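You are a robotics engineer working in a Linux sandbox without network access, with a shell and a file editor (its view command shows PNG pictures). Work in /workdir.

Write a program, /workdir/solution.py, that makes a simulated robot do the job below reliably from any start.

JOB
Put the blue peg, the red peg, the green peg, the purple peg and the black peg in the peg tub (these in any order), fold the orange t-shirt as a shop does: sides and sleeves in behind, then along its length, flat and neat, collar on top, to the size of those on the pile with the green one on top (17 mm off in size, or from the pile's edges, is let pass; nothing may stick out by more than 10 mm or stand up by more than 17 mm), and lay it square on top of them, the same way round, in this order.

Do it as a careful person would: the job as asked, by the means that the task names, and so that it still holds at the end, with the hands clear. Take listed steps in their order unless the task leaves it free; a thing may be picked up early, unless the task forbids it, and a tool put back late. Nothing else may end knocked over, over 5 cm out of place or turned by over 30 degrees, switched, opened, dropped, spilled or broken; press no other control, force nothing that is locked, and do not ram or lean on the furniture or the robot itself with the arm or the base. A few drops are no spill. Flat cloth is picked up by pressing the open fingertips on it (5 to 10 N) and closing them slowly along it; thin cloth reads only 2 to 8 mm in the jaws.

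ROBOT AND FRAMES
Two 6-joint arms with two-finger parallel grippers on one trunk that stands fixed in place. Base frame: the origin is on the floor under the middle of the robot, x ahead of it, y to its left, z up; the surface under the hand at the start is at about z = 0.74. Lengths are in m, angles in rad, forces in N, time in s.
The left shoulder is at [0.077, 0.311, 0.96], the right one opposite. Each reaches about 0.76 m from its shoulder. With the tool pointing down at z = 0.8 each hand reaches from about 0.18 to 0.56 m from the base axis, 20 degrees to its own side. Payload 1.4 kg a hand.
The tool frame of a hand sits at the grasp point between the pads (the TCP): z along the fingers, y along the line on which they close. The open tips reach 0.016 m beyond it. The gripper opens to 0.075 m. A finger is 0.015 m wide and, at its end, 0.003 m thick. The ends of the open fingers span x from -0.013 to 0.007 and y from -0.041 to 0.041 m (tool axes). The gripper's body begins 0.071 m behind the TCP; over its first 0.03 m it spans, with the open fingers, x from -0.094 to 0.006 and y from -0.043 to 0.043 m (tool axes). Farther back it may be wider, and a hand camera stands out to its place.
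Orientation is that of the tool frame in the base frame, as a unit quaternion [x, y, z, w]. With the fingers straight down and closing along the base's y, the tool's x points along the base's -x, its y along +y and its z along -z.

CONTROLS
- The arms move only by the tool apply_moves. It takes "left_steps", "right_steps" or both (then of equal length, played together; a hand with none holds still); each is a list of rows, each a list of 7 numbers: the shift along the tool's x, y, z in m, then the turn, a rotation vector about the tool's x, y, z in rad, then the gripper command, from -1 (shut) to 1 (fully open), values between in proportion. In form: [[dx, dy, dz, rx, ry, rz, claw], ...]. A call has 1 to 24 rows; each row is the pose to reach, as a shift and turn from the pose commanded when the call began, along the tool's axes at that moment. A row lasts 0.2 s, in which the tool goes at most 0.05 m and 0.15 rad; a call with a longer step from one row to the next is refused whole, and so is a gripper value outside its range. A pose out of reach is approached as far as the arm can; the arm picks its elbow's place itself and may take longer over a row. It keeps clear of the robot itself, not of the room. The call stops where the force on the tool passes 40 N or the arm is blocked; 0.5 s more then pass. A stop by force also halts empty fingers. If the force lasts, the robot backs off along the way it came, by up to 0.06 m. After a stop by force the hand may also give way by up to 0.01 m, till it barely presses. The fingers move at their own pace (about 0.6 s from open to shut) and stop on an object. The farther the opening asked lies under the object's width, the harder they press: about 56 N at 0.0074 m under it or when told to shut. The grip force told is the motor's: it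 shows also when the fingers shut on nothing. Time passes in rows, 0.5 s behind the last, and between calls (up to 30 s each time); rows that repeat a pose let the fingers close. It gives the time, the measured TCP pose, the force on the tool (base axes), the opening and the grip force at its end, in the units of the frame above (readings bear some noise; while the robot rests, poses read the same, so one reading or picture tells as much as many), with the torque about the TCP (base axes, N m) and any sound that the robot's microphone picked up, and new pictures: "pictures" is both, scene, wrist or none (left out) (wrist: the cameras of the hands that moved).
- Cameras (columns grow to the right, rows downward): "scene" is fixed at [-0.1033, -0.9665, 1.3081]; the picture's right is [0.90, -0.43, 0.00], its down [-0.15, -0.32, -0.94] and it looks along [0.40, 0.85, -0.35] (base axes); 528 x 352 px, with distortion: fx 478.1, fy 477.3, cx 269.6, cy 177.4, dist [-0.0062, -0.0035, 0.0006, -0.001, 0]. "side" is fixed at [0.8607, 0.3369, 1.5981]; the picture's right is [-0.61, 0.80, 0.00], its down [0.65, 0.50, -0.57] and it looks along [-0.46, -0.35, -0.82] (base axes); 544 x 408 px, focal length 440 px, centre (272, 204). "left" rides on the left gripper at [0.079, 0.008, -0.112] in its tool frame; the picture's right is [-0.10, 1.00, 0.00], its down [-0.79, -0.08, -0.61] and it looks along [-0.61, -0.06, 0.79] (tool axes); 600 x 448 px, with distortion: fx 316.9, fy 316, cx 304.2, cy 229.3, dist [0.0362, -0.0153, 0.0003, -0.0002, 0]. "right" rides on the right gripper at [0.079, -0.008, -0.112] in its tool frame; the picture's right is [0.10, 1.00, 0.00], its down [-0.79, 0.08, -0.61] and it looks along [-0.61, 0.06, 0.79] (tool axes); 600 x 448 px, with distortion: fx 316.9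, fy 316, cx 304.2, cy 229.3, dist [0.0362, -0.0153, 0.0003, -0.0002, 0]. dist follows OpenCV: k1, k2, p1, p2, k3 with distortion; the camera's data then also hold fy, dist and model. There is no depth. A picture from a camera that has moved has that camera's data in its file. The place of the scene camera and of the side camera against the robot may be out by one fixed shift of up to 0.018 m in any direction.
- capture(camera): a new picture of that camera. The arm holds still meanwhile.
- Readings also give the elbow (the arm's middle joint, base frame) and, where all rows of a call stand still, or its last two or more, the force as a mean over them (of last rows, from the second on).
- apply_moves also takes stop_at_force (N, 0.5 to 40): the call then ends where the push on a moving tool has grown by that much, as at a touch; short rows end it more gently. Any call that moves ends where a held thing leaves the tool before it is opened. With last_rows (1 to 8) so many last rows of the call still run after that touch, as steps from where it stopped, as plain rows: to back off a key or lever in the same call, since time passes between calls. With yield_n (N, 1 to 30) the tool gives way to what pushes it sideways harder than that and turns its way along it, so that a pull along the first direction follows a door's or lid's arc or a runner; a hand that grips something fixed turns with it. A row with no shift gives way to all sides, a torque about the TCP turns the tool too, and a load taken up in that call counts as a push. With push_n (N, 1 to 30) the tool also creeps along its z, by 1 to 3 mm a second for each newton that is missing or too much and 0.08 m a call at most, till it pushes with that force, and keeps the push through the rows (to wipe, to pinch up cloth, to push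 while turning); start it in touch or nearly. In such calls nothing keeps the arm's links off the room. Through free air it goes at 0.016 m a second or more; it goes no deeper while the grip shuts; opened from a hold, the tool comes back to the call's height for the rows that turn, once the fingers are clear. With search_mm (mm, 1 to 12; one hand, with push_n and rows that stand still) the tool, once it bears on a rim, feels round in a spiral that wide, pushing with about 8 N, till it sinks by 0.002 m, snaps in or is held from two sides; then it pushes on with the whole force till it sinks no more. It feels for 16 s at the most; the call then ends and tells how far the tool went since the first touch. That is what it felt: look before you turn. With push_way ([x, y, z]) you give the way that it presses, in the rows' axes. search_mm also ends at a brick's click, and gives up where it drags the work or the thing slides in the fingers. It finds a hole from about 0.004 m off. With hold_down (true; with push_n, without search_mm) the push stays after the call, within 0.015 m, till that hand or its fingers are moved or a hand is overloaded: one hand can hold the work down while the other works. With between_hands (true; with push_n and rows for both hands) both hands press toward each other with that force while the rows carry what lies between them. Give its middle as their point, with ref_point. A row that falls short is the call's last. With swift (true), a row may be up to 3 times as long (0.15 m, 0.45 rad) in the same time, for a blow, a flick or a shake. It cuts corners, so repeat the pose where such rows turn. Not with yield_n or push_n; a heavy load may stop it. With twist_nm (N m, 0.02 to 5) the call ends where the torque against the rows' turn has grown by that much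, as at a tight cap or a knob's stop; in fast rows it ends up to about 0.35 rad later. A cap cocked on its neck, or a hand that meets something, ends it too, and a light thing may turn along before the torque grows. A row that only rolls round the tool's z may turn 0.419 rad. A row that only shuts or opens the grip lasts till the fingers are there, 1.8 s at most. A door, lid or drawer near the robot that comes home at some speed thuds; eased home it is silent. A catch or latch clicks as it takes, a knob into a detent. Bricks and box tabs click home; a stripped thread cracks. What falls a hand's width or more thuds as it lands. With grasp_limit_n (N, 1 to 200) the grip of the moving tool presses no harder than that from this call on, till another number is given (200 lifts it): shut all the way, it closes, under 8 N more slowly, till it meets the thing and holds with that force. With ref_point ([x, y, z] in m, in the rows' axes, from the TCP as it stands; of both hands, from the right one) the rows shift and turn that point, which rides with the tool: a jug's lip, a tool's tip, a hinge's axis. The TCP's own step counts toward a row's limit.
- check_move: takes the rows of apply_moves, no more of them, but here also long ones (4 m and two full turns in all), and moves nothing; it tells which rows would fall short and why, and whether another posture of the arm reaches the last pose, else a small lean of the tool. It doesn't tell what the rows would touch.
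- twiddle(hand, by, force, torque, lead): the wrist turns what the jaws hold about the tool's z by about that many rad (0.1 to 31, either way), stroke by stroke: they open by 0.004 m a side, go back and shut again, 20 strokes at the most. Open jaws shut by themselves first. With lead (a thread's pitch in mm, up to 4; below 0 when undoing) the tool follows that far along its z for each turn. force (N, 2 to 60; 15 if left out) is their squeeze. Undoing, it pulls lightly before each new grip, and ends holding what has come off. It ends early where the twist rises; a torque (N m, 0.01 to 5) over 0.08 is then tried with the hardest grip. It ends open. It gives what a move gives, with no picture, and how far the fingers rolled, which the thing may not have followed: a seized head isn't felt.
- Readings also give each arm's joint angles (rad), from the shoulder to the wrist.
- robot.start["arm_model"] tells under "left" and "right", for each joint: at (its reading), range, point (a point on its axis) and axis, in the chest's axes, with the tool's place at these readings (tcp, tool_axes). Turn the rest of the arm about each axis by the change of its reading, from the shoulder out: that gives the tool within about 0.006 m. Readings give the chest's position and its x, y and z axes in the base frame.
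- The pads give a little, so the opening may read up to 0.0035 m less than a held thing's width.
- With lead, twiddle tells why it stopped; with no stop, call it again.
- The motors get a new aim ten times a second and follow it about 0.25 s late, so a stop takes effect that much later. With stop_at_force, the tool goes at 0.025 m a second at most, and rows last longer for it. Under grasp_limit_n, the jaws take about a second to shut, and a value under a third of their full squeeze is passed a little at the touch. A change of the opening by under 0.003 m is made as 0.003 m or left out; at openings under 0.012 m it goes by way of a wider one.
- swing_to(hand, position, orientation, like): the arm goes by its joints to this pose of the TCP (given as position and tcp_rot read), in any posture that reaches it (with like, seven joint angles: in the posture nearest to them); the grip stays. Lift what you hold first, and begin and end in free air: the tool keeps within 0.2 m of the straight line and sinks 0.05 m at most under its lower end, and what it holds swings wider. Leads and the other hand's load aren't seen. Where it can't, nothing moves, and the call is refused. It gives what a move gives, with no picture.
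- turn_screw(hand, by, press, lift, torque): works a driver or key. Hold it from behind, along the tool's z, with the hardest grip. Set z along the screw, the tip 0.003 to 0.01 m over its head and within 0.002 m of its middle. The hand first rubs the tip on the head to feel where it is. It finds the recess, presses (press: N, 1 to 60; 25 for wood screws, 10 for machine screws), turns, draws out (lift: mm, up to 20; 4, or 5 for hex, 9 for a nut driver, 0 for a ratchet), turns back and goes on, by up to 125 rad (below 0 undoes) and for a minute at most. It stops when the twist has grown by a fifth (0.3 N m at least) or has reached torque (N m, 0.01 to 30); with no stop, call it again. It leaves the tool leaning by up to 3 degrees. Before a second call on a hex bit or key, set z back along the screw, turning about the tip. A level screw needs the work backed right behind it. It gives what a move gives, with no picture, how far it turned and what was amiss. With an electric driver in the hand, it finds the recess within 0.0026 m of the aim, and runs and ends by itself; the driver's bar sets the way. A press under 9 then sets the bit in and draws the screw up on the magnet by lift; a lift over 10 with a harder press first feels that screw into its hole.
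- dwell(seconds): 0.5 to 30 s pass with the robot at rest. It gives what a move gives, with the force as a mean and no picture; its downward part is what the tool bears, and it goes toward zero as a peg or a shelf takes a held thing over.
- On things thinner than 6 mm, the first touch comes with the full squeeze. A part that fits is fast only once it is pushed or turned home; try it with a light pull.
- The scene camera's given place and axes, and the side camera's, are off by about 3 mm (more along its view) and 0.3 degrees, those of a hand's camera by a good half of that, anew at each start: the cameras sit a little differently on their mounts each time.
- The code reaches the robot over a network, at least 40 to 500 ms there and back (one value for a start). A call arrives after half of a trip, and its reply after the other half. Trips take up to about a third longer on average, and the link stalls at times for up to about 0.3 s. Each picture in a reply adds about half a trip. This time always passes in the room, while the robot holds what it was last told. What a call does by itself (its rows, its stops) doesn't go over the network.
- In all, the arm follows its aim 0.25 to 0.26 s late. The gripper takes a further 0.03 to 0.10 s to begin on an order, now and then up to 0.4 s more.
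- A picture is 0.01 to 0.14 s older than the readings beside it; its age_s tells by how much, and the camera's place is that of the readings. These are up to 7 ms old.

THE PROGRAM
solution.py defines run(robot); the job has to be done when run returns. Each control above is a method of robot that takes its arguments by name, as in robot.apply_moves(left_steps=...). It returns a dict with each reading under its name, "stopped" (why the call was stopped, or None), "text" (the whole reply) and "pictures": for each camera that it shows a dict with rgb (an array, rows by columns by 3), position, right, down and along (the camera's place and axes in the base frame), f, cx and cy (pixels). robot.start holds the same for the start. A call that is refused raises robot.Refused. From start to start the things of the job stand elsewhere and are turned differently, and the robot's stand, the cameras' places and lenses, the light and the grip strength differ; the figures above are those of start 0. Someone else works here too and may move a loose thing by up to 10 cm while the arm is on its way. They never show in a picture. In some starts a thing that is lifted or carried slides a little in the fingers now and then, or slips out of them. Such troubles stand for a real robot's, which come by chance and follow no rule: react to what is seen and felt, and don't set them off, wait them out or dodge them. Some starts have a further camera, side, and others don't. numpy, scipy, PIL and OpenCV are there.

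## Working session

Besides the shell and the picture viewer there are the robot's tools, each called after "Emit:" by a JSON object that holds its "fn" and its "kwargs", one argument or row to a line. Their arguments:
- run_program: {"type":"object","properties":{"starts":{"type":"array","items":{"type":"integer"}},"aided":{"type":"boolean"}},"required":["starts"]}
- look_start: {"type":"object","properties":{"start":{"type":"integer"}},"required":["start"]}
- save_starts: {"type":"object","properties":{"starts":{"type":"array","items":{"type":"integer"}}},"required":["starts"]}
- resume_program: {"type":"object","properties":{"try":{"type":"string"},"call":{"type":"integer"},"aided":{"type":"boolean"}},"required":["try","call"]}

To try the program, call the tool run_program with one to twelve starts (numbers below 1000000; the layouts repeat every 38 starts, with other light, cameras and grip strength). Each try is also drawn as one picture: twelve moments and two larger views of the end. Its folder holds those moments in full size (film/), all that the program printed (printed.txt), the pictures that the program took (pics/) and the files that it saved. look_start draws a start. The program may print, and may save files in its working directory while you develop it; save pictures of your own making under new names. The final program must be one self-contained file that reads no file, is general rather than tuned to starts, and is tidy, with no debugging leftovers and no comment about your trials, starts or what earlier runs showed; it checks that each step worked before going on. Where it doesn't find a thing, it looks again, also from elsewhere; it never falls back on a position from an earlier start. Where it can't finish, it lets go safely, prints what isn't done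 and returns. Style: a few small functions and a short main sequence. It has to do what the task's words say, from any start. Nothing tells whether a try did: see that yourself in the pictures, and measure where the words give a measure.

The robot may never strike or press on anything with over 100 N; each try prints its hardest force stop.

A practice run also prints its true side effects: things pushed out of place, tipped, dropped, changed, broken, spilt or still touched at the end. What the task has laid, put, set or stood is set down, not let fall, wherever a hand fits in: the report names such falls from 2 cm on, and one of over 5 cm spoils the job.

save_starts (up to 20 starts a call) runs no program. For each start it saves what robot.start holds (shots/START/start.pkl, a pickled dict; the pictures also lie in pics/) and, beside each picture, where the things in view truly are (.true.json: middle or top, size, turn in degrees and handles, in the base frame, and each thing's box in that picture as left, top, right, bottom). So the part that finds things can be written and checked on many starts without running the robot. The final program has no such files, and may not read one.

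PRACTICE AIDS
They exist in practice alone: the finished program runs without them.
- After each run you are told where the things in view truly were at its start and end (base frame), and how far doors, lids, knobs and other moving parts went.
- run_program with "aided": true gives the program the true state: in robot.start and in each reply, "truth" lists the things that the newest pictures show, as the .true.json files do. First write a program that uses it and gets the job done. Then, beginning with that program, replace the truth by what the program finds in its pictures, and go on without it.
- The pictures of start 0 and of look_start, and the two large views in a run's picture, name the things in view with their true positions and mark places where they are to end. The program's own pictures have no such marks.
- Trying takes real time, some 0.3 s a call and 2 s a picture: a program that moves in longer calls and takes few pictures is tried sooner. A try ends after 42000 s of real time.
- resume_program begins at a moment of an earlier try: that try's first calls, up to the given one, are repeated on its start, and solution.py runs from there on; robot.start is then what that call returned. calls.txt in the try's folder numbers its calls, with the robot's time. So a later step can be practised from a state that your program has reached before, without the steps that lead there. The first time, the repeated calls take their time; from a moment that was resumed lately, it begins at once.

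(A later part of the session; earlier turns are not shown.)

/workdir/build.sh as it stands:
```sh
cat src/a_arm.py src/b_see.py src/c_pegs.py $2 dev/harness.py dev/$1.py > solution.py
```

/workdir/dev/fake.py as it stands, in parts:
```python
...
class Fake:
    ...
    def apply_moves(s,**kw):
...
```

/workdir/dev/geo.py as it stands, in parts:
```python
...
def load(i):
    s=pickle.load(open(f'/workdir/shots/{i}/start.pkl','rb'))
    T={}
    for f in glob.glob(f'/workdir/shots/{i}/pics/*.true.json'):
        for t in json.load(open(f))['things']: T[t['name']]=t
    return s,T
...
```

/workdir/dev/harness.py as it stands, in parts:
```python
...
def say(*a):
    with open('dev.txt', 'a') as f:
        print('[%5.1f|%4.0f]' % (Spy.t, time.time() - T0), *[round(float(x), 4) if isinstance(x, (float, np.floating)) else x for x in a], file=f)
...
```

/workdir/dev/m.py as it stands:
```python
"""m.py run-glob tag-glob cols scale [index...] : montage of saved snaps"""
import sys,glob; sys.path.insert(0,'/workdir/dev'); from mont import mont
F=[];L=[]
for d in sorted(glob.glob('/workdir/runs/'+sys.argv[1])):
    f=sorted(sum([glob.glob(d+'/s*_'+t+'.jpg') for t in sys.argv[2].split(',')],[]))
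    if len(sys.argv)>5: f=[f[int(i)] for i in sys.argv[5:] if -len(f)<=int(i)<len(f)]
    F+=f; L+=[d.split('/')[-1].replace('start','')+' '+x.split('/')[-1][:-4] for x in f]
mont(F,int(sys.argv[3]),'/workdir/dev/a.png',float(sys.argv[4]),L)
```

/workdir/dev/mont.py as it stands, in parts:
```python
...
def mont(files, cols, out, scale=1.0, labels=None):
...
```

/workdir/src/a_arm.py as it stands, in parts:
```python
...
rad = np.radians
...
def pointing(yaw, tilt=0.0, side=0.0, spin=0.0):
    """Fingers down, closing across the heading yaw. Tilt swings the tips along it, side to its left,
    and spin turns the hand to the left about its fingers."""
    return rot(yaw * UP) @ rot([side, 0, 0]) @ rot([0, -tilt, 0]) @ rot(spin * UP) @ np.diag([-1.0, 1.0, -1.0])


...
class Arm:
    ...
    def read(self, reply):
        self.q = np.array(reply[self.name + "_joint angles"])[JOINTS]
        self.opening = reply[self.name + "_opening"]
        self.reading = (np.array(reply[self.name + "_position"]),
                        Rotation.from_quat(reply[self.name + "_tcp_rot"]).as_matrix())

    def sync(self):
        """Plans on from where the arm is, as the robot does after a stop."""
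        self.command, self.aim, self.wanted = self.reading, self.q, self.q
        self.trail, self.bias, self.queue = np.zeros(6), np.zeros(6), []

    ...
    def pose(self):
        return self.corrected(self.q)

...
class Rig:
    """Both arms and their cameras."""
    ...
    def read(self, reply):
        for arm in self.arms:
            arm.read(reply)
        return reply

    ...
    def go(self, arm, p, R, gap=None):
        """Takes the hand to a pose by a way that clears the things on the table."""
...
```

View /workdir/runs/014_start35/film.png

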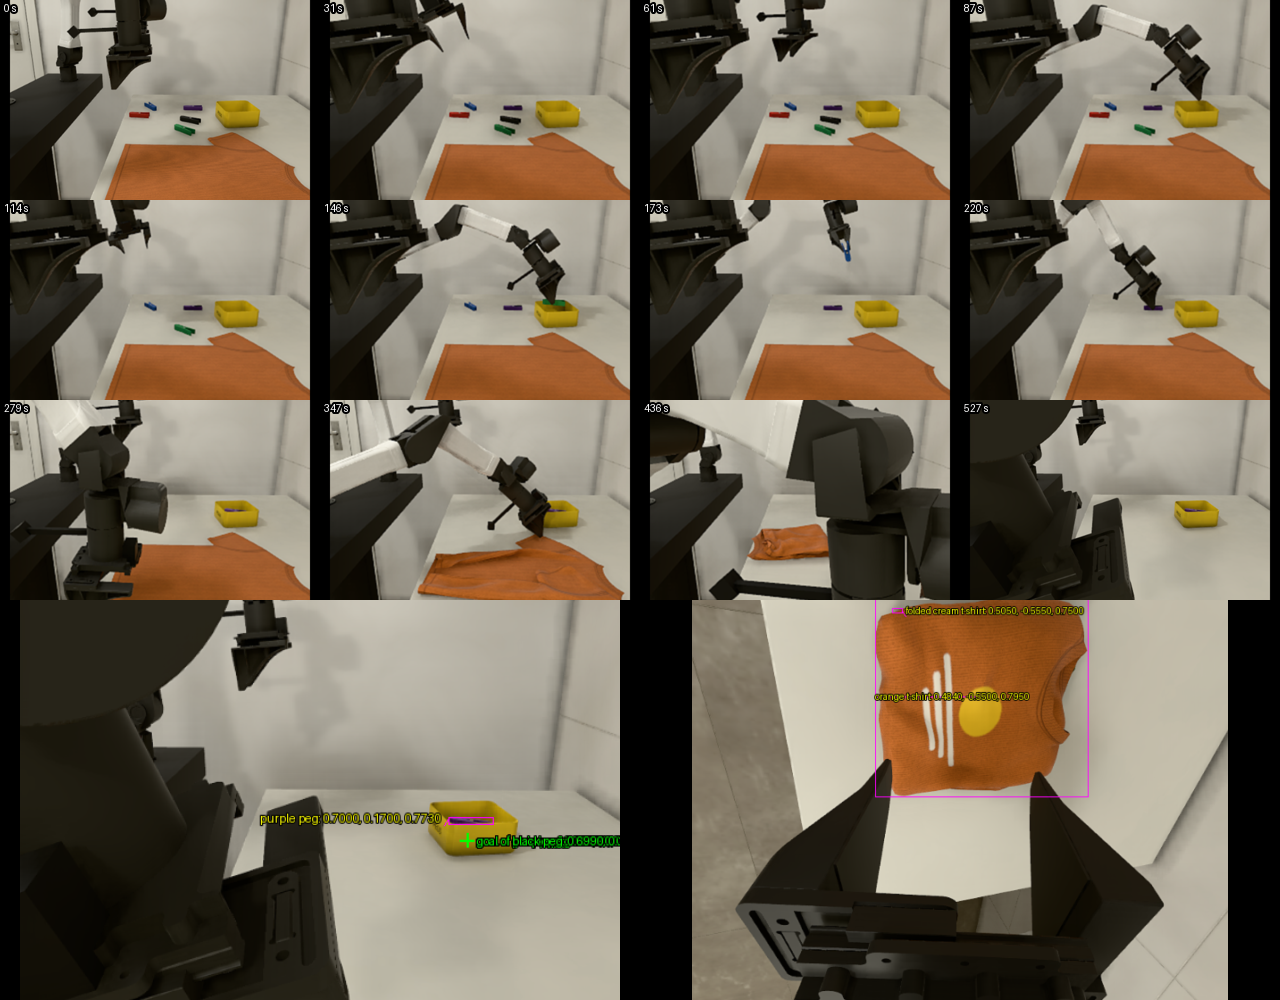

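```bash
cd /workdir && python3 dev/m.py '014*' '*' 5 0.5 && python3 - <<'E'
import pickle
s,log=pickle.load(open('runs/014_start35/log.pkl','rb'))
for n,k,r in log[-12:-8]:
    print(n, r.get('text','')[:900]); print()
E
```

```text
apply_moves t: 510.6
left_position: [0.2803, 0.3078, 1.0168]
left_tcp_rot: [-0.014, 0.999, 0.008, 0.043]
left_contact_force: [2.4, -0.2, 1.1]
left_wrist_torque: [0.07, -0.04, -0.03]
left_opening: 0.075
left_gripper_force: 0.1
left_joint angles: [-0.024, -0.098, 0.0, 1.761, 1.393, 1.587, 0.003]
left_elbow: [0.0539, 0.3, 1.2229]
right_position: [0.3962, -0.2626, 0.8207]
right_tcp_rot: [0.202, 0.969, -0.049, 0.136]
right_contact_force: [0.4, 0.5, 1.2]
right_wrist_torque: [0.02, 0.05, -0.05]
right_opening: 0.075
right_gripper_force: 0.0
right_joint angles: [0.136, 0.36, 0.0, 2.053, 0.503, 1.754, 0.527]
right_elbow: [0.1721, -0.2851, 1.2072]
right joints allow a turn about the tool's z of: [1.571, -2.618]
chest position: [0.0001, 0.0001, 0.96]
chest axes: [[1.0, 0.0, 0.0], [0.0, 1.0, 0.0], [0.0, 0.0, 1.0]]
stops so far: 1, the hardest at 40 N

apply_moves t: 511.4
left_position: [0.2803, 0.308, 1.0167]
left_tcp_rot: [-0.014, 0.999, 0.008, 0.043]
left_contact_force: [1.6, -0.4, 0.5]
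left_wrist_torque: [0.02, -0.03, -0.06]
left_opening: 0.075
left_gripper_force: 0.1
left_joint angles: [-0.024, -0.098, 0.0, 1.761, 1.393, 1.587, 0.003]
left_elbow: [0.0539, 0.3, 1.2229]
right_position: [0.4049, -0.264, 0.8218]
right_tcp_rot: [0.195, 0.968, -0.045, 0.153]
right_contact_force: [-1.5, -0.4, -1.1]
right_wrist_torque: [0.06, 0.05, -0.01]
right_opening: 0.075
right_gripper_force: 0.1
right_joint angles: [0.131, 0.358, 0.0, 2.053, 0.466, 1.756, 0.504]
right_elbow: [0.1721, -0.2851, 1.2072]
right joints allow a turn about the tool's z of: [1.571, -2.618]
chest position: [0.0001, 0.0001, 0.96]
chest axes: [[1.0, 0.0, 0.0], [0.0, 1.0, 0.0], [0.0, 0.0, 1.0]]
stops so far: 1, the hardest at 40 N

apply_moves t: 512.3
left_position: [0.2803, 0.308, 1.0166]
left_tcp_rot: [-0.014, 0.999, 0.008, 0.043]
left_contact_force: [1.8, -0.9, 0.3]
left_wrist_torque: [0.05, -0.03, -0.03]
left_opening: 0.075
left_gripper_force: 0.0
left_joint angles: [-0.024, -0.098, 0.0, 1.761, 1.393, 1.587, 0.003]
left_elbow: [0.0539, 0.3, 1.2229]
right_position: [0.4012, -0.2641, 0.8216]
right_tcp_rot: [0.189, 0.97, -0.049, 0.147]
right_contact_force: [0.0, 0.6, -1.3]
right_wrist_torque: [0.08, -0.06, -0.03]
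right_opening: 0.075
right_gripper_force: 0.0
right_joint angles: [0.134, 0.358, 0.0, 2.053, 0.482, 1.758, 0.496]
right_elbow: [0.171, -0.2848, 1.2072]
right joints allow a turn about the tool's z of: [1.571, -2.618]
chest position: [0.0001, 0.0001, 0.96]
chest axes: [[1.0, 0.0, 0.0], [0.0, 1.0, 0.0], [0.0, 0.0, 1.0]]
stops so far: 1, the hardest at 40 N

apply_moves t: 513.1
left_position: [0.2802, 0.308, 1.0166]
left_tcp_rot: [-0.014, 0.999, 0.008, 0.043]
left_contact_force: [1.7, 0.2, 1.1]
left_wrist_torque: [0.07, -0.02, -0.04]
left_opening: 0.075
left_gripper_force: 0.0
left_joint angles: [-0.024, -0.098, 0.0, 1.761, 1.393, 1.587, 0.003]
left_elbow: [0.0539, 0.3, 1.2229]
right_position: [0.4044, -0.2658, 0.824]
right_tcp_rot: [0.189, 0.969, -0.055, 0.152]
right_contact_force: [-0.6, 0.4, -3.0]
right_wrist_torque: [0.07, -0.02, -0.03]
right_opening: 0.075
right_gripper_force: 0.0
right_joint angles: [0.136, 0.358, 0.0, 2.044, 0.485, 1.772, 0.496]
right_elbow: [0.171, -0.2848, 1.2072]
right joints allow a turn about the tool's z of: [1.571, -2.618]
chest position: [0.0001, 0.0001, 0.96]
chest axes: [[1.0, 0.0, 0.0], [0.0, 1.0, 0.0], [0.0, 0.0, 1.0]]
stops so far: 1, the hardest at 40 N
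```

View /workdir/dev/a.png

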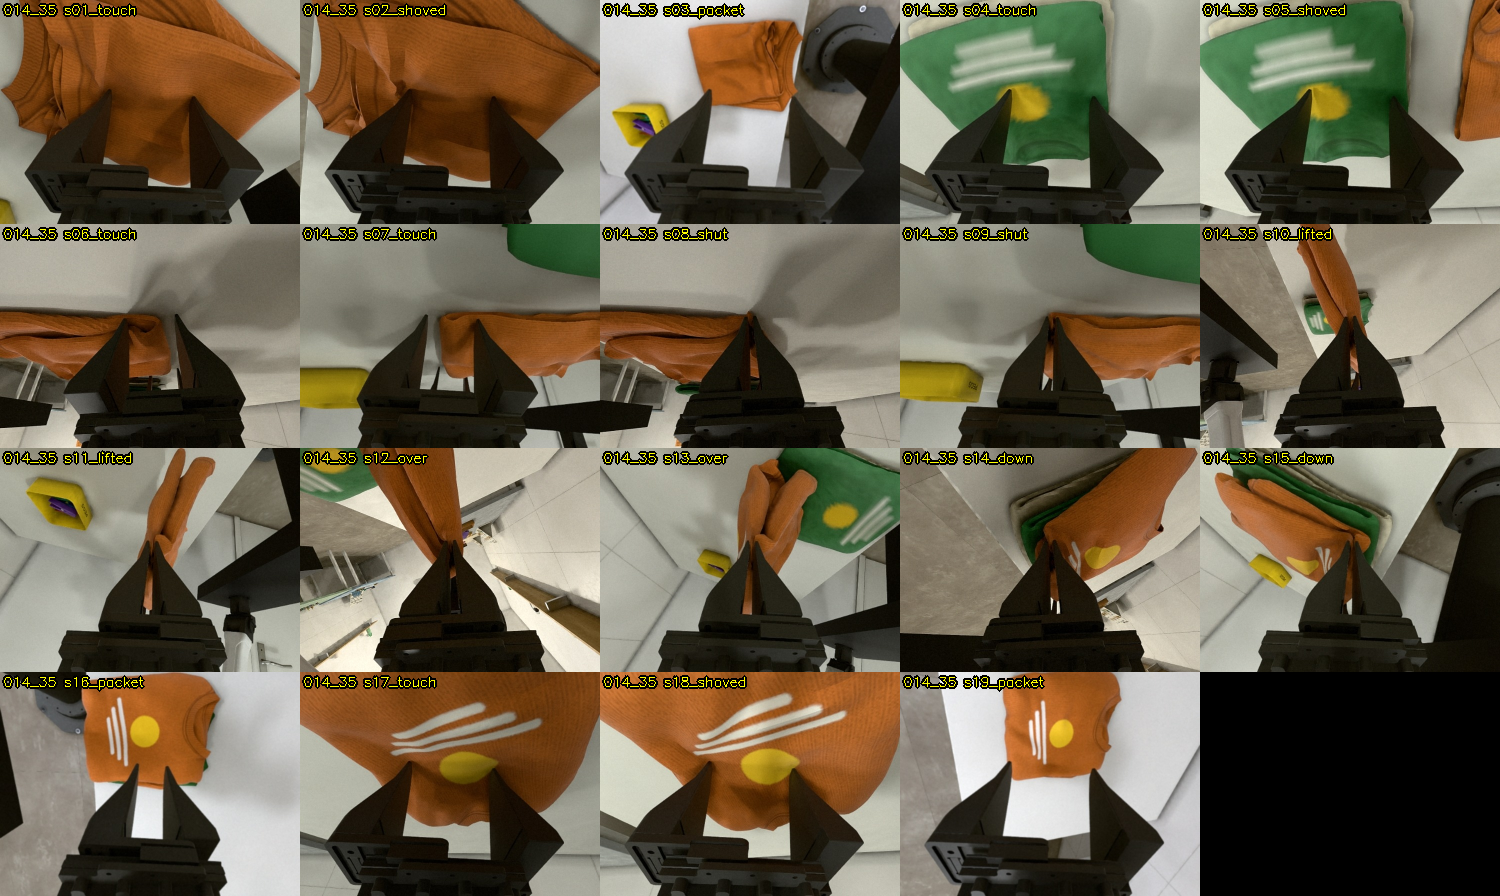

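```bash
cd /workdir && cat dev/r7.py dev/r8.py dev/r6.py dev/ld.py; cat dev/r4.py
```

```text
import sys; sys.path.insert(0,'/workdir/dev'); from replay import *
G,rb=prepare(sys.argv[1]); ims=[]; fs=G['fit_shirt']
def draw(pic,pose):
    x0,y0=pose[0]+0.52,pose[1]+0.3; res=0.0018
    im=G['ortho'](pic,0.744,(x0-0.58,x0),(y0-0.6,y0),res); P=G['placed'](pose,G['OUTLINE'])
    cv2.polylines(im,[np.int32(np.c_[(y0-P[:,1])/res,(x0-P[:,0])/res])],True,(255,0,0),1); return cv2.resize(im,(334,322))
def f2(pics,shirt,arm=None,beyond=-1.0):
    r=fs(pics,shirt,arm,beyond)
    if arm is None: ims.append((rb.i,[draw(p,r[0]) for p in pics])); print(rb.i,r,beyond)
    return r
G['fit_shirt']=f2; ss=G['see_strip']
def s2(rig,guess):
    look=G['Rig'].look; got=[]
    G['Rig'].look=lambda s,a:(got.append(look(s,a)),got[-1])[1]
    ss(rig,guess); ims.append((rb.i,[draw(got[0],guess)])); raise Done
G['see_strip']=s2; go(G,rb)
cv2.imwrite('/tmp/refit_%s.png'%sys.argv[1],np.hstack([ims[-3][1][0],*ims[-2][1],ims[-1][1][0]]))
import sys; sys.path.insert(0,'/workdir/dev'); from replay import *
G,rb=prepare(sys.argv[1]); sp=G['see_pile']; got=[]
def s2(pic):
    r=sp(pic)
    if r is not None:
        got.append(1)
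        if len(got)==2:
            pose=r[0]; P=G['local'](pose,pic.ground(max(pic.blobs('green',1500),key=len),0.772)); lo,hi=np.percentile(P,[1,99],axis=0)
            g=[t for t in rb.log[rb.i-1][2]['truth'] if 'green t' in t['name']][0]
            print(sys.argv[1],(lo*1e3).round(),(hi*1e3).round(),'size',((hi-lo)*1e3).round(),'truth at',(G['local'](pose,g['centre'])*1e3).round(),'cam',(G['local'](pose,pic.place()[0])*1e3).round())
            u,v=np.meshgrid(np.arange(0.15,-0.15,-0.001),np.arange(0.13,-0.13,-0.001),indexing='ij'); Q=G['placed'](pose,np.stack([u,v],-1),0.772)
            im=np.nan_to_num(np.dstack([pic.sample(pic.colour[...,k],Q) for k in (2,1,0)])*215).clip(0,255).astype(np.uint8)
            B=G['local'](pose,G['placed']((*g['centre'][:2],np.radians(g['yaw']+90)),G['CORNERS']*[0.229,0.189]))
            cv2.polylines(im,[np.int32(np.c_[0.13-B[:,1],0.15-B[:,0]]*1e3)],True,(0,0,255),1); cv2.imwrite('/tmp/pile_%s.png'%sys.argv[1],im); raise Done
    return r
G['see_pile']=s2; go(G,rb)
import pickle,sys,numpy as np
exec(open('src/a_arm.py').read()+open('src/b_see.py').read()); np.set_printoptions(precision=2,suppress=True,linewidth=200)
R=[]
for s in (0,1,10,11,17,21,24,25,27,33,34,35):
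  st,log=pickle.load(open('runs/013_start%d/log.pkl'%s,'rb')); A=pickle.load(open('/tmp/D_013_start%d.pkl'%s,'rb'))
  stop=min([i+1 for i,l in enumerate(log) if l[2].get('stopped')]+[999])
  for arm in ('right','left'):
    a=Arm(st,arm,{}); prev=None
    for d in A:
        if d['arm']!=arm: continue
        if not d['ok'] or d['i']>=stop: break
        if d['press']==0 and d['z']>0.752:
            q=d['q']; l1=np.sin(q[1]); l2=np.sin(q[1]+q[2]-CROOK); l3=np.sin(q[1]+q[2]+q[3])
            d.update(s=s,prev=prev,e=np.degrees(q-d['H'][-1]),g=np.array([l1,l2,l3]),moved=np.degrees(np.abs(d['q']-d['q0']))); R.append(d); prev=d
        else: prev=None
print(len(R))
E_=np.array([d['e'] for d in R]);T=np.array([d['trail'] for d in R]);Gv=np.array([d['g'] for d in R]);M=np.array([d['moved'] for d in R])
last=np.array([np.degrees(np.abs(d['H'][-1]-d['H'][max(-2,-len(d['H']))])) for d in R]); S=np.array([d['s']*2+(d['arm']=='left') for d in R]); Q=np.array([d['q'] for d in R])
res=np.zeros_like(E_)
for j in range(6):
    ok=(np.abs(T[:,j])>0.99)&(M[:,j]>0.5)&(Q[:,2]>0.6); t=T[:,j:j+1]; o=[]
    for X in (t,np.c_[t,np.ones(len(t))],np.c_[t,np.ones(len(t)),Gv],np.c_[t,np.ones(len(t)),Gv,Gv*t],np.c_[t,np.ones(len(t)),Gv,Gv*t,t*np.minimum(last[:,j:j+1],6)]):
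        w=np.linalg.lstsq(X[ok],E_[ok,j],rcond=None)[0]; r=E_[:,j]-X@w; o.append(r[ok].std())
        if X.shape[1]==2: res[:,j]=r; w2=w
    per=np.array([(-(E_[:,j]*T[:,j])[ok&(S==k)]).mean() for k in sorted(set(S))])
    print(j,ok.sum(),np.array(o),w2,'full',w,'per-start db sd %.2f'%per.std())
for d,r in zip(R,res): d['res']=r
for j in range(6):
    P=np.array([(d['prev']['res'][j],d['res'][j]) for d in R if d['prev'] is not None and abs(d['prev']['trail'][j]-d['trail'][j])<0.1 and d['moved'].max()<20 and d['moved'][j]>0.3 and d['prev']['moved'][j]>0.5])
    print(j,len(P),'sd',P.std(0),'corr %.2f'%np.corrcoef(P.T)[0,1],'slope %.2f'%np.polyfit(*P.T,1)[0])
"""Loads a try's pictures as Picture objects. exec after the solution's code."""
import pickle, glob, json, os, sys
sys.path.insert(0,'/workdir/dev'); from mont import mont
np.set_printoptions(precision=4,suppress=True,linewidth=190)
def load_run(d):
    if not d.startswith('/'): d=glob.glob('/workdir/runs/'+d)[-1]
    st, log = pickle.load(open(d + '/log.pkl', 'rb'))
    arms = {h: Arm(st, h, {}) for h in ('left', 'right')}
    files = sorted(f for f in glob.glob(d + '/pics/*.png') if not os.path.basename(f).startswith('000'))
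    pics = []
    for i, (name, kw, r) in enumerate(log):
        if 'left_joint angles' in r:
            for a in arms.values(): a.read(r)
        if name == 'capture':
            f = files.pop(0); assert kw['camera'] in f, (f, kw)
            if kw['camera'] not in arms: continue
            data = json.load(open(f[:-4] + '.json')); data['rgb'] = cv2.imread(f)[..., ::-1].copy()
            p = Picture(data, arms[kw['camera']]); p.call = i + 1; p.truth = r.get('truth'); p.file = f; p.rgb=data['rgb']
            pics.append(p)
    return st, arms, pics, log
def shirt_of(truth):
    c = np.array([t for t in truth if 'orange' in t['name']][0]['own_corners'])[:, :2]
    v = (c[1] - c[0]) + (c[2] - c[3]); return np.r_[(c[0] + c[1]) / 2, angle(v) - np.pi / 2]
def load_005(s):
    d = f'/workdir/runs/005_start{s}'; st = pickle.load(open(d + '/start.pkl', 'rb')); L = pickle.load(open(d + '/log.pkl', 'rb'))
    arms = {h: Arm(st, h, {}) for h in ('left', 'right')}; pics = []
    for tag, cmd, r in L:
        for a in arms.values(): a.read(r)
        for h, p in r.get('pictures', {}).items():
            if h in arms: pics.append(Picture(p, arms[h])); pics[-1].truth = r.get('truth'); pics[-1].rgb=p['rgb']
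    return st, arms, pics
import pickle,sys,numpy as np
exec(open('src/a_arm.py').read()+open('src/b_see.py').read()); np.set_printoptions(precision=2,suppress=True,linewidth=200)
def jac(a,q):
    t,R,_=a.chain(q); J=[]
    for j in range(6):
        d=np.zeros(6); d[j]=1e-5; t2,R2,_=a.chain(q+d); J.append(np.r_[t2-t,rotvec(R2@R.T)]/1e-5)
    return t,np.array(J).T
for s in (25,10,21,17,33,34,0,1):
  st,log=pickle.load(open('runs/013_start%d/log.pkl'%s,'rb'))
  for arm in ('right','left'):
    a=Arm(st,arm,{}); A=[d for d in pickle.load(open('/tmp/D_013_start%d.pkl'%s,'rb')) if d['arm']==arm]
    seg=np.cumsum([not d['ok'] for d in A]); X=[];Y=[];S=[]
    for d,k in zip(A,seg):
        if not(d['ok'] and d['press']==0 and d['z']>0.752 and d['q'][2]>0.8): continue
        t,J=jac(a,d['q']); M=np.eye(6); M[:3,3:]=-np.cross(np.eye(3),t-[0.4,0,0.85]).T*-1*-1
        M[:3,3:]=np.array([np.cross(e,t-[0.4,0,0.85]) for e in np.eye(3)]).T
        B=np.zeros((6,6*(seg[-1]+1))); B[:,6*k:6*k+6]=np.linalg.solve(J,M)
        X.append(np.c_[np.diag(-d['trail']),np.diag(d['lift']),B]); Y.append(d['q']-d['H'][-1]); S.append(k)
    X=np.array(X);Y=np.array(Y); out=[]
    for n in (6,12,X.shape[2]):
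        A_=X[:,:,:n].reshape(-1,n); w=np.linalg.lstsq(np.r_[A_,1e-3*np.eye(n)],np.r_[Y.ravel(),np.zeros(n)],rcond=None)[0]; out.append(np.degrees((Y-(A_@w).reshape(-1,6)).std(0)))
    print(s,arm,len(Y),'syncs',seg[-1],'rms',out[0],out[2],'db',np.degrees(w[:6]))
    for k in sorted(set(S)):
        if S.count(k)>5: print('      seg',k,S.count(k),'mm',w[12+6*k:15+6*k]*1e3,'deg',np.degrees(w[15+6*k:18+6*k]))
```

```bash
cd /workdir && for d in runs/013*; do echo $d; grep -E "strip|collar|packet|left by|Failed|hem seen" $d/dev.txt | grep -v saved | cut -c14-170; done
```

```text
runs/013_start0
#185 strip [0.0895 0.0866 0.0849 0.0825 0.0828] [0.0814 0.0833 0.0862 0.0919 0.0987] hem -0.0086 top 0.778
#185 left by [0.   0.04 0.  ]
#193 strip [0.0956 0.0935 0.0974 0.1123 0.1233] [0.0785 0.0769 0.0733 0.0636 0.0559] hem 0.0033 top 0.778
#195 hem seen left [0.0011 0.0503]
#197 hem seen right [ 0.0098 -0.0437]
#214 collar True 0.3355 slid 0.1181 top 0.829
#221 packet [ 0.5646 -0.276  -0.0544] [0.2337 0.1744] 0.0011 top 0.783
le(rig, packet, size, pile)
led(f"the place {np.round(p[:2], 2)} is out of reach")
iled: the place [ 0.67 -0.62] is out of reach
runs/013_start1
#202 strip [0.092  0.0905 0.0883 0.0865 0.0876] [0.0848 0.0886 0.0899 0.092  0.0977] hem -0.0086 top 0.773
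#202 left by [0. 0. 0.]
#204 hem seen left [0.0039 0.0444]
#206 hem seen right [-0.0037 -0.06  ]
#219 hem seen left [-0.0056  0.0505]
#221 hem seen right [-0.0105 -0.0516]
#233 hem seen left [0.0056 0.0436]
#235 hem seen right [-0.0111 -0.0455]
ize = fold_length(rig, strip, width, edge); save(rig, 'packet', packet=packet, size=size, edge=edge, pile=pile)
led("the hem could not be pinched")
iled: the hem could not be pinched
runs/013_start10
#206 strip [0.087  0.0861 0.0796 0.0776 0.0754] [0.0984 0.0982 0.0928 0.0941 0.0939] hem 0.0022 top 0.768
#206 left by [0. 0. 0.]
#208 hem seen left [-0.0047  0.0473]
#210 hem seen right [ 0.0056 -0.0482]
#226 collar True 0.3283 slid 0.1253 top 0.831
#233 packet [ 0.4934 -0.2654  0.0591] [0.2427 0.172 ] 0.002 top 0.782
#254 packet [ 0.4507 -0.5736  1.4726] [0.2584 0.1615] 0.0143 top 0.832
runs/013_start11
#188 strip [0.1026 0.1011 0.0967 0.0916 0.0867] [0.0883 0.0907 0.0926 0.0953 0.1035] hem -0.007 top 0.767
#188 left by [0.   0.12 0.  ]
#196 strip [0.1041 0.1092 0.1109 0.1239 0.1309] [0.0856 0.0838 0.0755 0.0668 0.0587] hem 0.0063 top 0.766
#198 hem seen left [-0.0004  0.0743]
#200 hem seen right [ 0.0083 -0.0512]
#217 collar True 0.3277 slid 0.1259 top 0.843
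#224 packet [ 0.5456 -0.2597 -0.0348] [0.2171 0.1908] 0.0011 top 0.777
le(rig, packet, size, pile)
led(f"the place {np.round(p[:2], 2)} is out of reach")
iled: the place [ 0.68 -0.73] is out of reach
runs/013_start17
#170 strip [0.1239 0.086  0.0838 0.0814 0.0798] [0.0787 0.0809 0.0836 0.091  0.0973] hem -0.0032 top 0.771
#170 left by [0.   0.16 0.  ]
#180 strip [0.1199 0.0851 0.093  0.1189 0.1223] [0.0869 0.0815 0.0716 0.0606 0.0433] hem 0.0067 top 0.769
#182 hem seen left [-0.0016  0.061 ]
#184 hem seen right [ 0.0105 -0.0599]
#201 collar True 0.2413 slid 0.2123 top 0.841
#208 packet [ 0.4121 -0.2098 -0.1062] [0.2117 0.1952] 0.0024 top 0.793
#230 packet [ 0.4949 -0.6882 -1.4254] [0.2133 0.14  ] 0.0095 top 0.826
runs/013_start21
#222 strip [0.1038 0.0966 0.0907 0.0811 0.0746] [0.0507 0.0622 0.0733 0.0925 0.1046] hem -0.0046 top 0.781
#222 left by [0. 0. 0.]
#224 hem seen left [-0.0038  0.0343]
#226 hem seen right [ 0.0026 -0.0594]
#243 collar True 0.2465 slid 0.2071 top 0.837
#250 packet [ 0.372  -0.1985  0.051 ] [0.2059 0.1803] 0.0017 top 0.798
#272 packet [ 0.4358 -0.5462 -0.1772] [0.1729 0.1619] 0.0039 top 0.827
runs/013_start24
#199 strip [0.0977 0.0965 0.094  0.0924 0.0929] [0.0828 0.0853 0.0848 0.0873 0.093 ] hem -0.0014 top 0.770
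#199 left by [0.   0.08 0.  ]
#209 strip [0.1047 0.1054 0.1063 0.1219 0.1192] [0.078  0.0774 0.0698 0.0624 0.0527] hem 0.0018 top 0.769
#211 hem seen left [-0.0001  0.0591]
#213 hem seen right [ 0.0082 -0.0469]
#230 collar False 0.281 slid 0.1726 top 0.851
#237 packet [ 0.4946 -0.2049  0.0571] [0.2144 0.1827] 0.0011 top 0.782
le(rig, packet, size, pile)
led(f"the place {np.round(p[:2], 2)} is out of reach")
iled: the place [ 0.69 -0.55] is out of reach
runs/013_start25
#196 strip [0.1125 0.1107 0.1046 0.1023 0.1015] [0.0669 0.0714 0.0758 0.0808 0.0846] hem -0.0122 top 0.778
#196 left by [0.   0.05 0.  ]
#205 strip [0.0961 0.0998 0.1013 0.1166 0.1092] [0.0855 0.0824 0.0769 0.0676 0.0598] hem 0.0048 top 0.777
#207 hem seen left [-0.0023  0.0455]
#209 hem seen right [ 0.0086 -0.0465]
#226 collar True 0.2559 slid 0.1977 top 0.829
#233 packet [ 0.4292 -0.2176  0.2531] [0.2116 0.1791] 0.0018 top 0.780
#255 packet [ 0.5331 -0.5795 -0.8629] [0.2791 0.1425] 0.0052 top 0.826
runs/013_start27
#191 strip [0.1044 0.1066 0.1005 0.0941 0.0881] [0.0773 0.0818 0.0801 0.0844 0.0914] hem -0.0074 top 0.771
#191 left by [0. 0. 0.]
#193 hem seen left [-0.0027  0.0713]
#195 hem seen right [ 0.0017 -0.0647]
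#208 collar True 0.2864 slid 0.1672 top 0.829
#215 packet [ 0.4125 -0.2177  0.0945] [0.2285 0.1804] 0.0019 top 0.786
#234 packet [ 0.4094 -0.559   0.0451] [0.2146 0.1954] 0.0034 top 0.824
runs/013_start33
#194 strip [0.0887 0.0917 0.0926 0.0947 0.0996] [0.0934 0.0929 0.0909 0.0922 0.0926] hem -0.0054 top 0.768
#194 left by [0.   0.08 0.  ]
#204 strip [0.0958 0.1005 0.1014 0.1255 0.1243] [0.0901 0.0846 0.0751 0.0638 0.0494] hem 0.0081 top 0.768
#206 hem seen left [-0.0036  0.068 ]
#208 hem seen right [ 0.0101 -0.05  ]
#225 collar True 0.2812 slid 0.1724 top 0.859
#232 packet [ 0.4784 -0.2737 -0.1441] [0.21   0.1865] 0.0012 top 0.789
#254 packet [ 0.3612 -0.7144  1.0447] [0.2237 0.0662] 0.0211 top 0.832
runs/013_start34
#178 strip [0.0847 0.0778 0.0674 0.0569 0.0483] [0.089  0.0938 0.0978 0.1102 0.1231] hem -0.0038 top 0.763
#178 left by [0.   0.03 0.  ]
#188 strip [0.0959 0.0955 0.094  0.1029 0.1126] [0.0789 0.0772 0.0711 0.0643 0.0574] hem 0.0056 top 0.764
#190 hem seen left [-0.0047  0.0539]
#192 hem seen right [ 0.0084 -0.0439]
#209 collar True 0.2507 slid 0.2029 top 0.830
#216 packet [ 0.4558 -0.2141  0.123 ] [0.2085 0.1695] 0.0018 top 0.783
#236 packet [ 0.5251 -0.4706  0.1155] [0.1812 0.1651] 0.0088 top 0.831
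runs/013_start35
#201 strip [0.0825 0.0865 0.0851 0.0832 0.083 ] [0.0921 0.094  0.0911 0.1008 0.1061] hem -0.0051 top 0.781
#201 left by [0. 0. 0.]
#203 hem seen left [0.0034 0.0429]
#205 hem seen right [ 0.0035 -0.0659]
#222 collar True 0.3184 slid 0.1352 top 0.845
#229 packet [ 0.5213 -0.2093 -0.076 ] [0.2151 0.185 ] 0.0017 top 0.783
#251 packet [ 0.4939 -0.5895  1.3925] [0.2482 0.1174] 0.0123 top 0.829
```

```bash
cd /workdir && python3 - <<'E'
import sys,glob; sys.path.insert(0,'dev'); from mont import mont
F=[];L=[]
for d in sorted(glob.glob('runs/013*')):
    for t,i in (('strip',0),('packet',0)):
        f=sorted(glob.glob(d+'/s*_'+t+'.jpg'))
        if f: F.append(f[i]); L.append(d[-7:]+t)
mont(F,6,'dev/a.png',0.5,L)
E
```

```text
(no output)
```

View /workdir/dev/a.png

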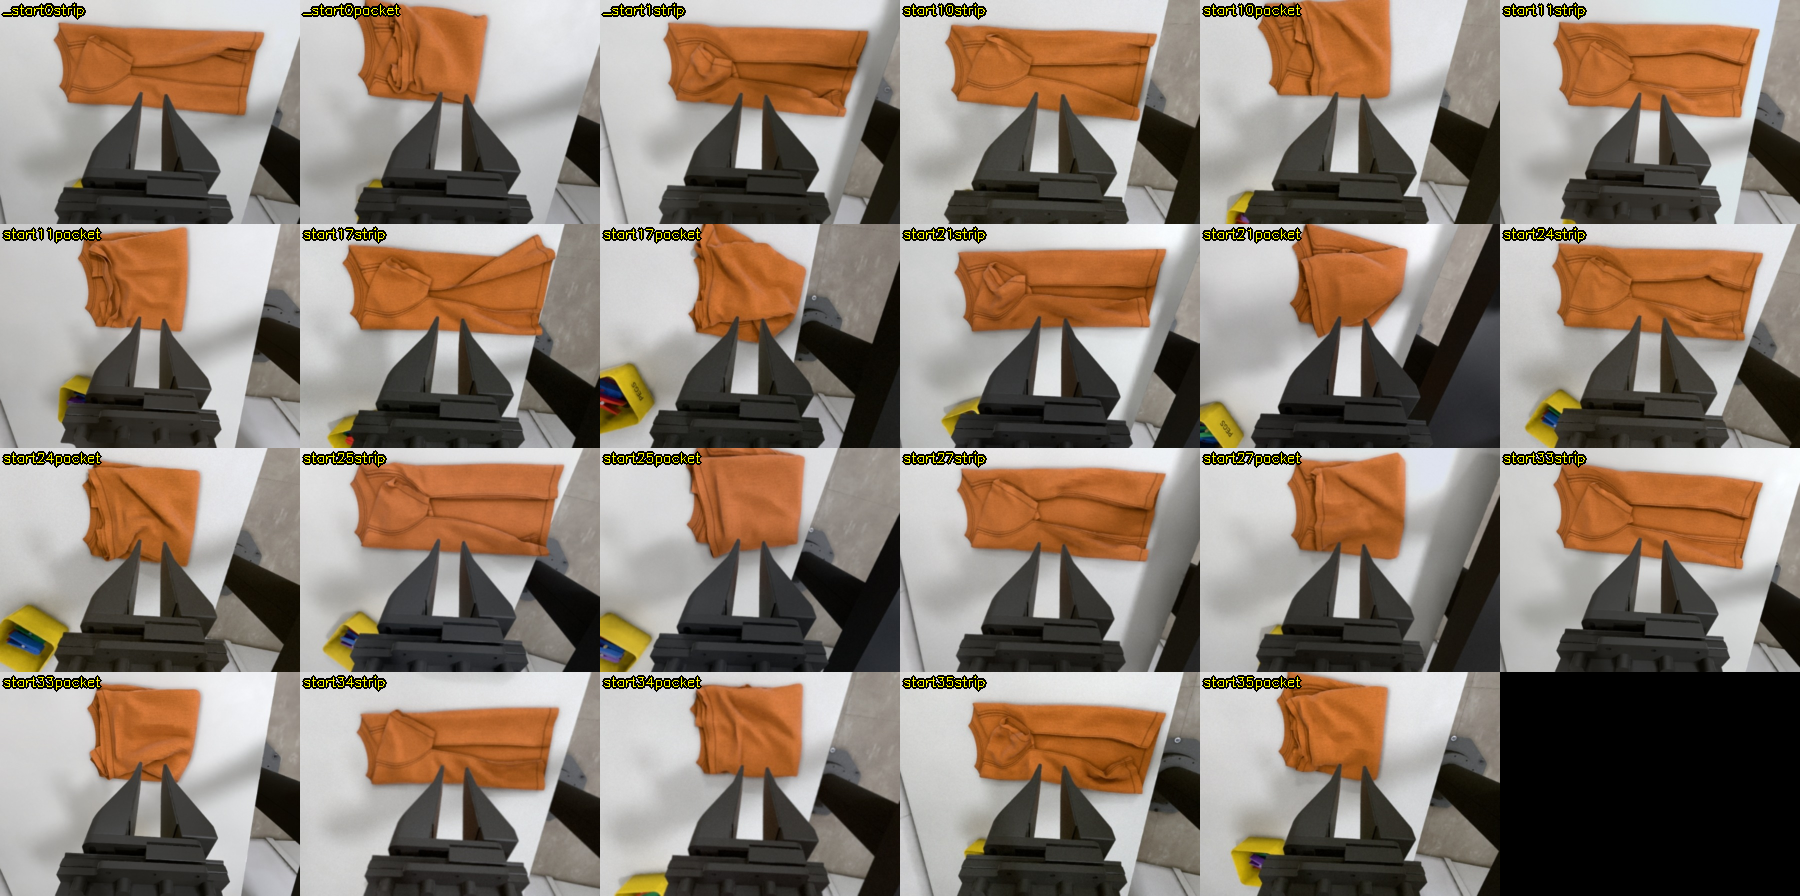

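```bash
cd /workdir && cat > dev/x8.py <<'E'

def experiment(robot):
    rig = Rig(robot); arm = rig.right
    A, RA = np.array([0.4, -0.3, 0.9]), pointing(0, rad(10))
    def back(tag):
        rig.go(arm, A, RA); say(tag, 'err', (arm.pose()[0] - A) * 1000)
    def anchor():
        r = robot.last
        try:
            r2 = robot.swing_to(hand='right', position=r['right_position'], orientation=r['right_tcp_rot'], like=r['right_joint angles'])
            say('swing', np.subtract(r2['right_position'], r['right_position']) * 1000, r2['t'] - r['t'], r2['stopped'], r2['text'][:200].replace('\n', ' '), r2['text'][-200:].replace('\n', ' '))
            return r2
        except robot.Refused as e:
            say('refused', str(e)[:300])
    back('first')
    for mode in (0, 1, 0, 1):
        rig.go(arm, np.array([0.62, -0.3, 0.9]), pointing(0, rad(30)))
        r = rig.read(robot.apply_moves(right_steps=[[-0.04 * i, 0, 0, 0, 0, 0, 1] for i in range(1, 7)]))
        say(r['text'][:400].replace('\n', ' '), '...', r['text'][-300:].replace('\n', ' '))
        if mode:
            reading = arm.reading; r2 = anchor()
            if r2: rig.read(r2)
            arm.sync(); arm.command = reading
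        else:
            arm.sync()
        back('mode %d' % mode)
        reading = arm.reading; rig.read(anchor()); arm.sync(); arm.command = reading
        rig.go(arm, np.array([0.5, -0.3, 0.9]), pointing(0, rad(20))); back('again')
    rig.go(arm, np.array([0.4, -0.3, 0.765]), pointing(0, rad(10))); anchor()
E
sh build.sh x8 src/c_cloth.py
```

```text
(no output)
```

Emit:
{"fn": "run_program", "kwargs": {
  "starts": [340],
  "aided": true
}}

```text
start 340: the program ran to its end; ended at 44 s after 29 calls; force stops 0; side effects: none; picture: runs/015_start340/film.png
truly, at the start (base frame, m): blue peg middle [0.268, 0.271, 0.748], turned 7.0 degrees; peg tub top [0.602, 0.181, 0.744], turned 141.0 degrees; red peg middle [0.256, 0.209, 0.748], turned 11.0 degrees; green peg middle [0.277, 0.062, 0.748], turned 23.0 degrees; purple peg middle [0.384, 0.262, 0.748], turned 97.0 degrees; black peg middle [0.346, 0.127, 0.748], turned 17.0 degrees; orange t-shirt middle [0.489, -0.18, 0.742], its own corners (two of the hem, then the upper outer ends) [[0.257, -0.347, 0.742], [0.258, -0.014, 0.742], [0.603, 0.072, 0.743], [0.604, -0.433, 0.743]], the middle of its top edge [0.692, -0.18, 0.742], 100% lying open; peg tub middle [0.602, 0.181, 0.77], turned -129.0 degrees
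truly, at the end (base frame, m): blue peg middle [0.268, 0.271, 0.748], turned 7.0 degrees; peg tub top [0.602, 0.181, 0.744], turned 141.0 degrees; red peg middle [0.256, 0.209, 0.748], turned 11.0 degrees; green peg middle [0.277, 0.062, 0.748], turned 23.0 degrees; purple peg middle [0.384, 0.262, 0.748], turned 97.0 degrees; black peg middle [0.346, 0.127, 0.748], turned 17.0 degrees; orange t-shirt middle [0.489, -0.18, 0.742], its own corners (two of the hem, then the upper outer ends) [[0.257, -0.347, 0.742], [0.258, -0.014, 0.742], [0.603, 0.072, 0.743], [0.604, -0.433, 0.743]], the middle of its top edge [0.692, -0.18, 0.742], 100% lying open; folded cream t-shirt middle [0.484, -0.62, 0.75], turned -97.0 degrees; folded green t-shirt middle [0.485, -0.619, 0.771], turned -94.0 degrees; peg tub middle [0.602, 0.181, 0.77], turned -129.0 degrees
```

```bash
cd /workdir && cut -c1-700 runs/015_start340/dev.txt
```

```text
[  2.2|   5] first err [-5.925  -0.8938 -4.7454]
[  5.2|  12] t: 5.2 left_position: [0.313, 0.2398, 0.9543] left_tcp_rot: [0.003, 1.0, 0.007, -0.003] left_contact_force: [0.1, 0.2, -0.1] left_wrist_torque: [-0.01, 0.0, -0.01] left_opening: 0.075 left_gripper_force: 0.1 left_joint angles: [0.208, 0.133, 0.0, 1.787, 1.232, 1.583, 0.202] left_elbow: [0.1142, 0.289, 1.222] right_position: [0.6556, -0.3028, 0.9436] right_tcp_rot: [-0.002, 0.953, -0.002, 0.303] ri ... reach, approached as far as the arm can: row 1 (row 1: the arm can't take that pose from this posture; short by 0.009 m and 0.0 rad) right joints allow a turn about the tool's z of: [2.094, -2.094] chest position: [0.0001, -0.0, 0.9601] chest axes: [[1.0, 0.0, 0.0], [0.0, 1.0, 0.0]
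[  8.0|  18] mode 0 err [-14.4476  -0.4433  -0.7473]
[  8.8|  20] swing [-1.3 -0.4 -2.6] 0.8 None t: 8.8 left_position: [0.313, 0.2398, 0.9543] left_tcp_rot: [0.003, 1.0, 0.007, -0.003] left_contact_force: [0.0, -0.1, -0.7] left_wrist_torque: [0.02, 0.03, 0.0] left_opening: 0.075 left_gripper_forc ht_joint angles: [0.0, 0.29, 0.0, 1.752, 1.009, 1.573, 0.005] right_elbow: [0.1559, -0.3, 1.2129] chest position: [0.0001, -0.0, 0.9601] chest axes: [[1.0, 0.0, 0.0], [0.0, 1.0, 0.0], [0.0, 0.0, 1.0]]
[ 11.4|  24] again err [-1.4921 -1.188  -2.9297]
[ 14.4|  31] t: 14.4 left_position: [0.313, 0.2397, 0.9543] left_tcp_rot: [0.004, 1.0, 0.007, -0.004] left_contact_force: [-0.5, -0.8, 0.5] left_wrist_torque: [-0.02, -0.01, -0.02] left_opening: 0.075 left_gripper_force: 0.0 left_joint angles: [0.208, 0.133, 0.0, 1.787, 1.232, 1.583, 0.202] left_elbow: [0.1142, 0.289, 1.222] right_position: [0.6621, -0.3003, 0.95] right_tcp_rot: [-0.004, 0.948, 0.0, 0.319] rig ... reach, approached as far as the arm can: row 1 (row 1: the arm can't take that pose from this posture; short by 0.008 m and 0.0 rad) right joints allow a turn about the tool's z of: [0.524, -0.349] chest position: [0.0001, -0.0, 0.9601] chest axes: [[1.0, 0.0, 0.0], [0.0, 1.0, 0.0]
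[ 15.2|  33] swing [-4.9  0.3  9.2] 0.8 None t: 15.2 left_position: [0.313, 0.2398, 0.9543] left_tcp_rot: [0.003, 1.0, 0.007, -0.003] left_contact_force: [-0.2, 0.4, -0.2] left_wrist_torque: [0.01, -0.03, 0.0] left_opening: 0.075 left_gripper_fo _joint angles: [0.0, 1.084, 0.0, 0.346, 1.066, 1.569, -0.007] right_elbow: [0.3128, -0.3, 1.0829] chest position: [0.0001, -0.0, 0.9601] chest axes: [[1.0, 0.0, 0.0], [0.0, 1.0, 0.0], [0.0, 0.0, 1.0]]
[ 18.1|  38] mode 1 err [-2.272  -0.0967 -0.5755]
[ 18.9|  40] swing [ 8.3 -0.9  3.2] 0.8 None t: 18.9 left_position: [0.313, 0.2398, 0.9543] left_tcp_rot: [0.003, 1.0, 0.007, -0.003] left_contact_force: [0.6, -0.1, 0.1] left_wrist_torque: [0.0, -0.01, 0.02] left_opening: 0.075 left_gripper_for _joint angles: [-0.003, 0.276, 0.0, 1.744, 0.935, 1.573, 0.007] right_elbow: [0.152, -0.3, 1.214] chest position: [0.0001, -0.0, 0.9601] chest axes: [[1.0, 0.0, 0.0], [0.0, 1.0, 0.0], [0.0, 0.0, 1.0]]
[ 21.7|  46] again err [-0.6204 -0.4701 -1.3063]
[ 24.7|  53] t: 24.7 left_position: [0.313, 0.2397, 0.9543] left_tcp_rot: [0.004, 1.0, 0.007, -0.003] left_contact_force: [-0.4, 0.0, 0.3] left_wrist_torque: [-0.01, 0.0, 0.0] left_opening: 0.075 left_gripper_force: 0.0 left_joint angles: [0.208, 0.133, 0.0, 1.787, 1.232, 1.583, 0.202] left_elbow: [0.1142, 0.289, 1.222] right_position: [0.6629, -0.297, 0.9498] right_tcp_rot: [-0.005, 0.947, 0.001, 0.32] right_ ... reach, approached as far as the arm can: row 1 (row 1: the arm can't take that pose from this posture; short by 0.008 m and 0.0 rad) right joints allow a turn about the tool's z of: [2.094, -2.094] chest position: [0.0001, -0.0, 0.9601] chest axes: [[1.0, 0.0, 0.0], [0.0, 1.0, 0.0]
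[ 27.5|  58] mode 0 err [-20.2087  -3.8947   4.1752]
[ 28.3|  60] swing [-1.2  0.5 -2.8] 0.8 None t: 28.3 left_position: [0.3131, 0.2397, 0.9543] left_tcp_rot: [0.003, 1.0, 0.007, -0.004] left_contact_force: [0.8, -0.3, -0.4] left_wrist_torque: [0.0, -0.04, 0.0] left_opening: 0.075 left_gripper_fo oint angles: [-0.007, 0.3, 0.0, 1.721, 1.065, 1.574, -0.009] right_elbow: [0.1579, -0.301, 1.212] chest position: [0.0001, -0.0, 0.9601] chest axes: [[1.0, 0.0, 0.0], [0.0, 1.0, 0.0], [0.0, 0.0, 1.0]]
[ 31.2|  67] again err [-2.2456 -0.5716 -2.571 ]
[ 34.5|  77] t: 34.5 left_position: [0.3131, 0.2398, 0.9543] left_tcp_rot: [0.003, 1.0, 0.007, -0.004] left_contact_force: [0.1, 0.1, 0.4] left_wrist_torque: [0.0, 0.01, -0.03] left_opening: 0.075 left_gripper_force: 0.0 left_joint angles: [0.208, 0.133, 0.0, 1.787, 1.232, 1.583, 0.202] left_elbow: [0.1142, 0.289, 1.222] right_position: [0.654, -0.2982, 0.9394] right_tcp_rot: [0.003, 0.955, 0.003, 0.296] right ... reach, approached as far as the arm can: row 1 (row 1: the arm can't take that pose from this posture; short by 0.007 m and 0.0 rad) right joints allow a turn about the tool's z of: [2.094, -2.094] chest position: [0.0001, -0.0, 0.9601] chest axes: [[1.0, 0.0, 0.0], [0.0, 1.0, 0.0]
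[ 35.3|  80] swing [-3.5 -0.6 -5.1] 0.8 None t: 35.3 left_position: [0.3131, 0.2397, 0.9543] left_tcp_rot: [0.003, 1.0, 0.007, -0.004] left_contact_force: [-0.4, -0.1, 0.3] left_wrist_torque: [-0.02, 0.0, -0.02] left_opening: 0.075 left_gripper_ es: [0.002, 1.155, 0.0, 0.276, 1.133, 1.569, 0.007] right_elbow: [0.3222, -0.3001, 1.0661] chest position: [0.0001, -0.0, 0.9601] chest axes: [[1.0, 0.0, -0.0001], [0.0, 1.0, 0.0], [0.0001, 0.0, 1.0]]
[ 38.4|  91] mode 1 err [-1.2211 -1.43   -1.8459]
[ 39.2|  94] swing [ 0.1 -0.1 -2.4] 0.8 None t: 39.2 left_position: [0.3131, 0.2397, 0.9543] left_tcp_rot: [0.003, 1.0, 0.007, -0.004] left_contact_force: [0.5, -0.8, 0.4] left_wrist_torque: [0.0, 0.0, -0.01] left_opening: 0.075 left_gripper_for t angles: [-0.003, 0.279, 0.0, 1.765, 0.935, 1.573, -0.007] right_elbow: [0.1531, -0.2999, 1.214] chest position: [0.0001, -0.0, 0.9601] chest axes: [[1.0, 0.0, 0.0], [0.0, 1.0, 0.0], [0.0, 0.0, 1.0]]
[ 41.9| 101] again err [-1.6161 -0.4908 -1.2109]
[ 44.3| 108] swing [ 5.  -0.9  0.2] 0.8 None t: 44.3 left_position: [0.3131, 0.2397, 0.9543] left_tcp_rot: [0.003, 1.0, 0.007, -0.003] left_contact_force: [-0.5, -0.8, -0.4] left_wrist_torque: [0.01, 0.01, 0.01] left_opening: 0.075 left_gripper_ t angles: [-0.005, 0.497, 0.0, 2.049, 0.436, 1.571, 0.005] right_elbow: [0.2061, -0.3011, 1.1923] chest position: [0.0001, -0.0, 0.9601] chest axes: [[1.0, 0.0, 0.0], [0.0, 1.0, 0.0], [0.0, 0.0, 1.0]]
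```

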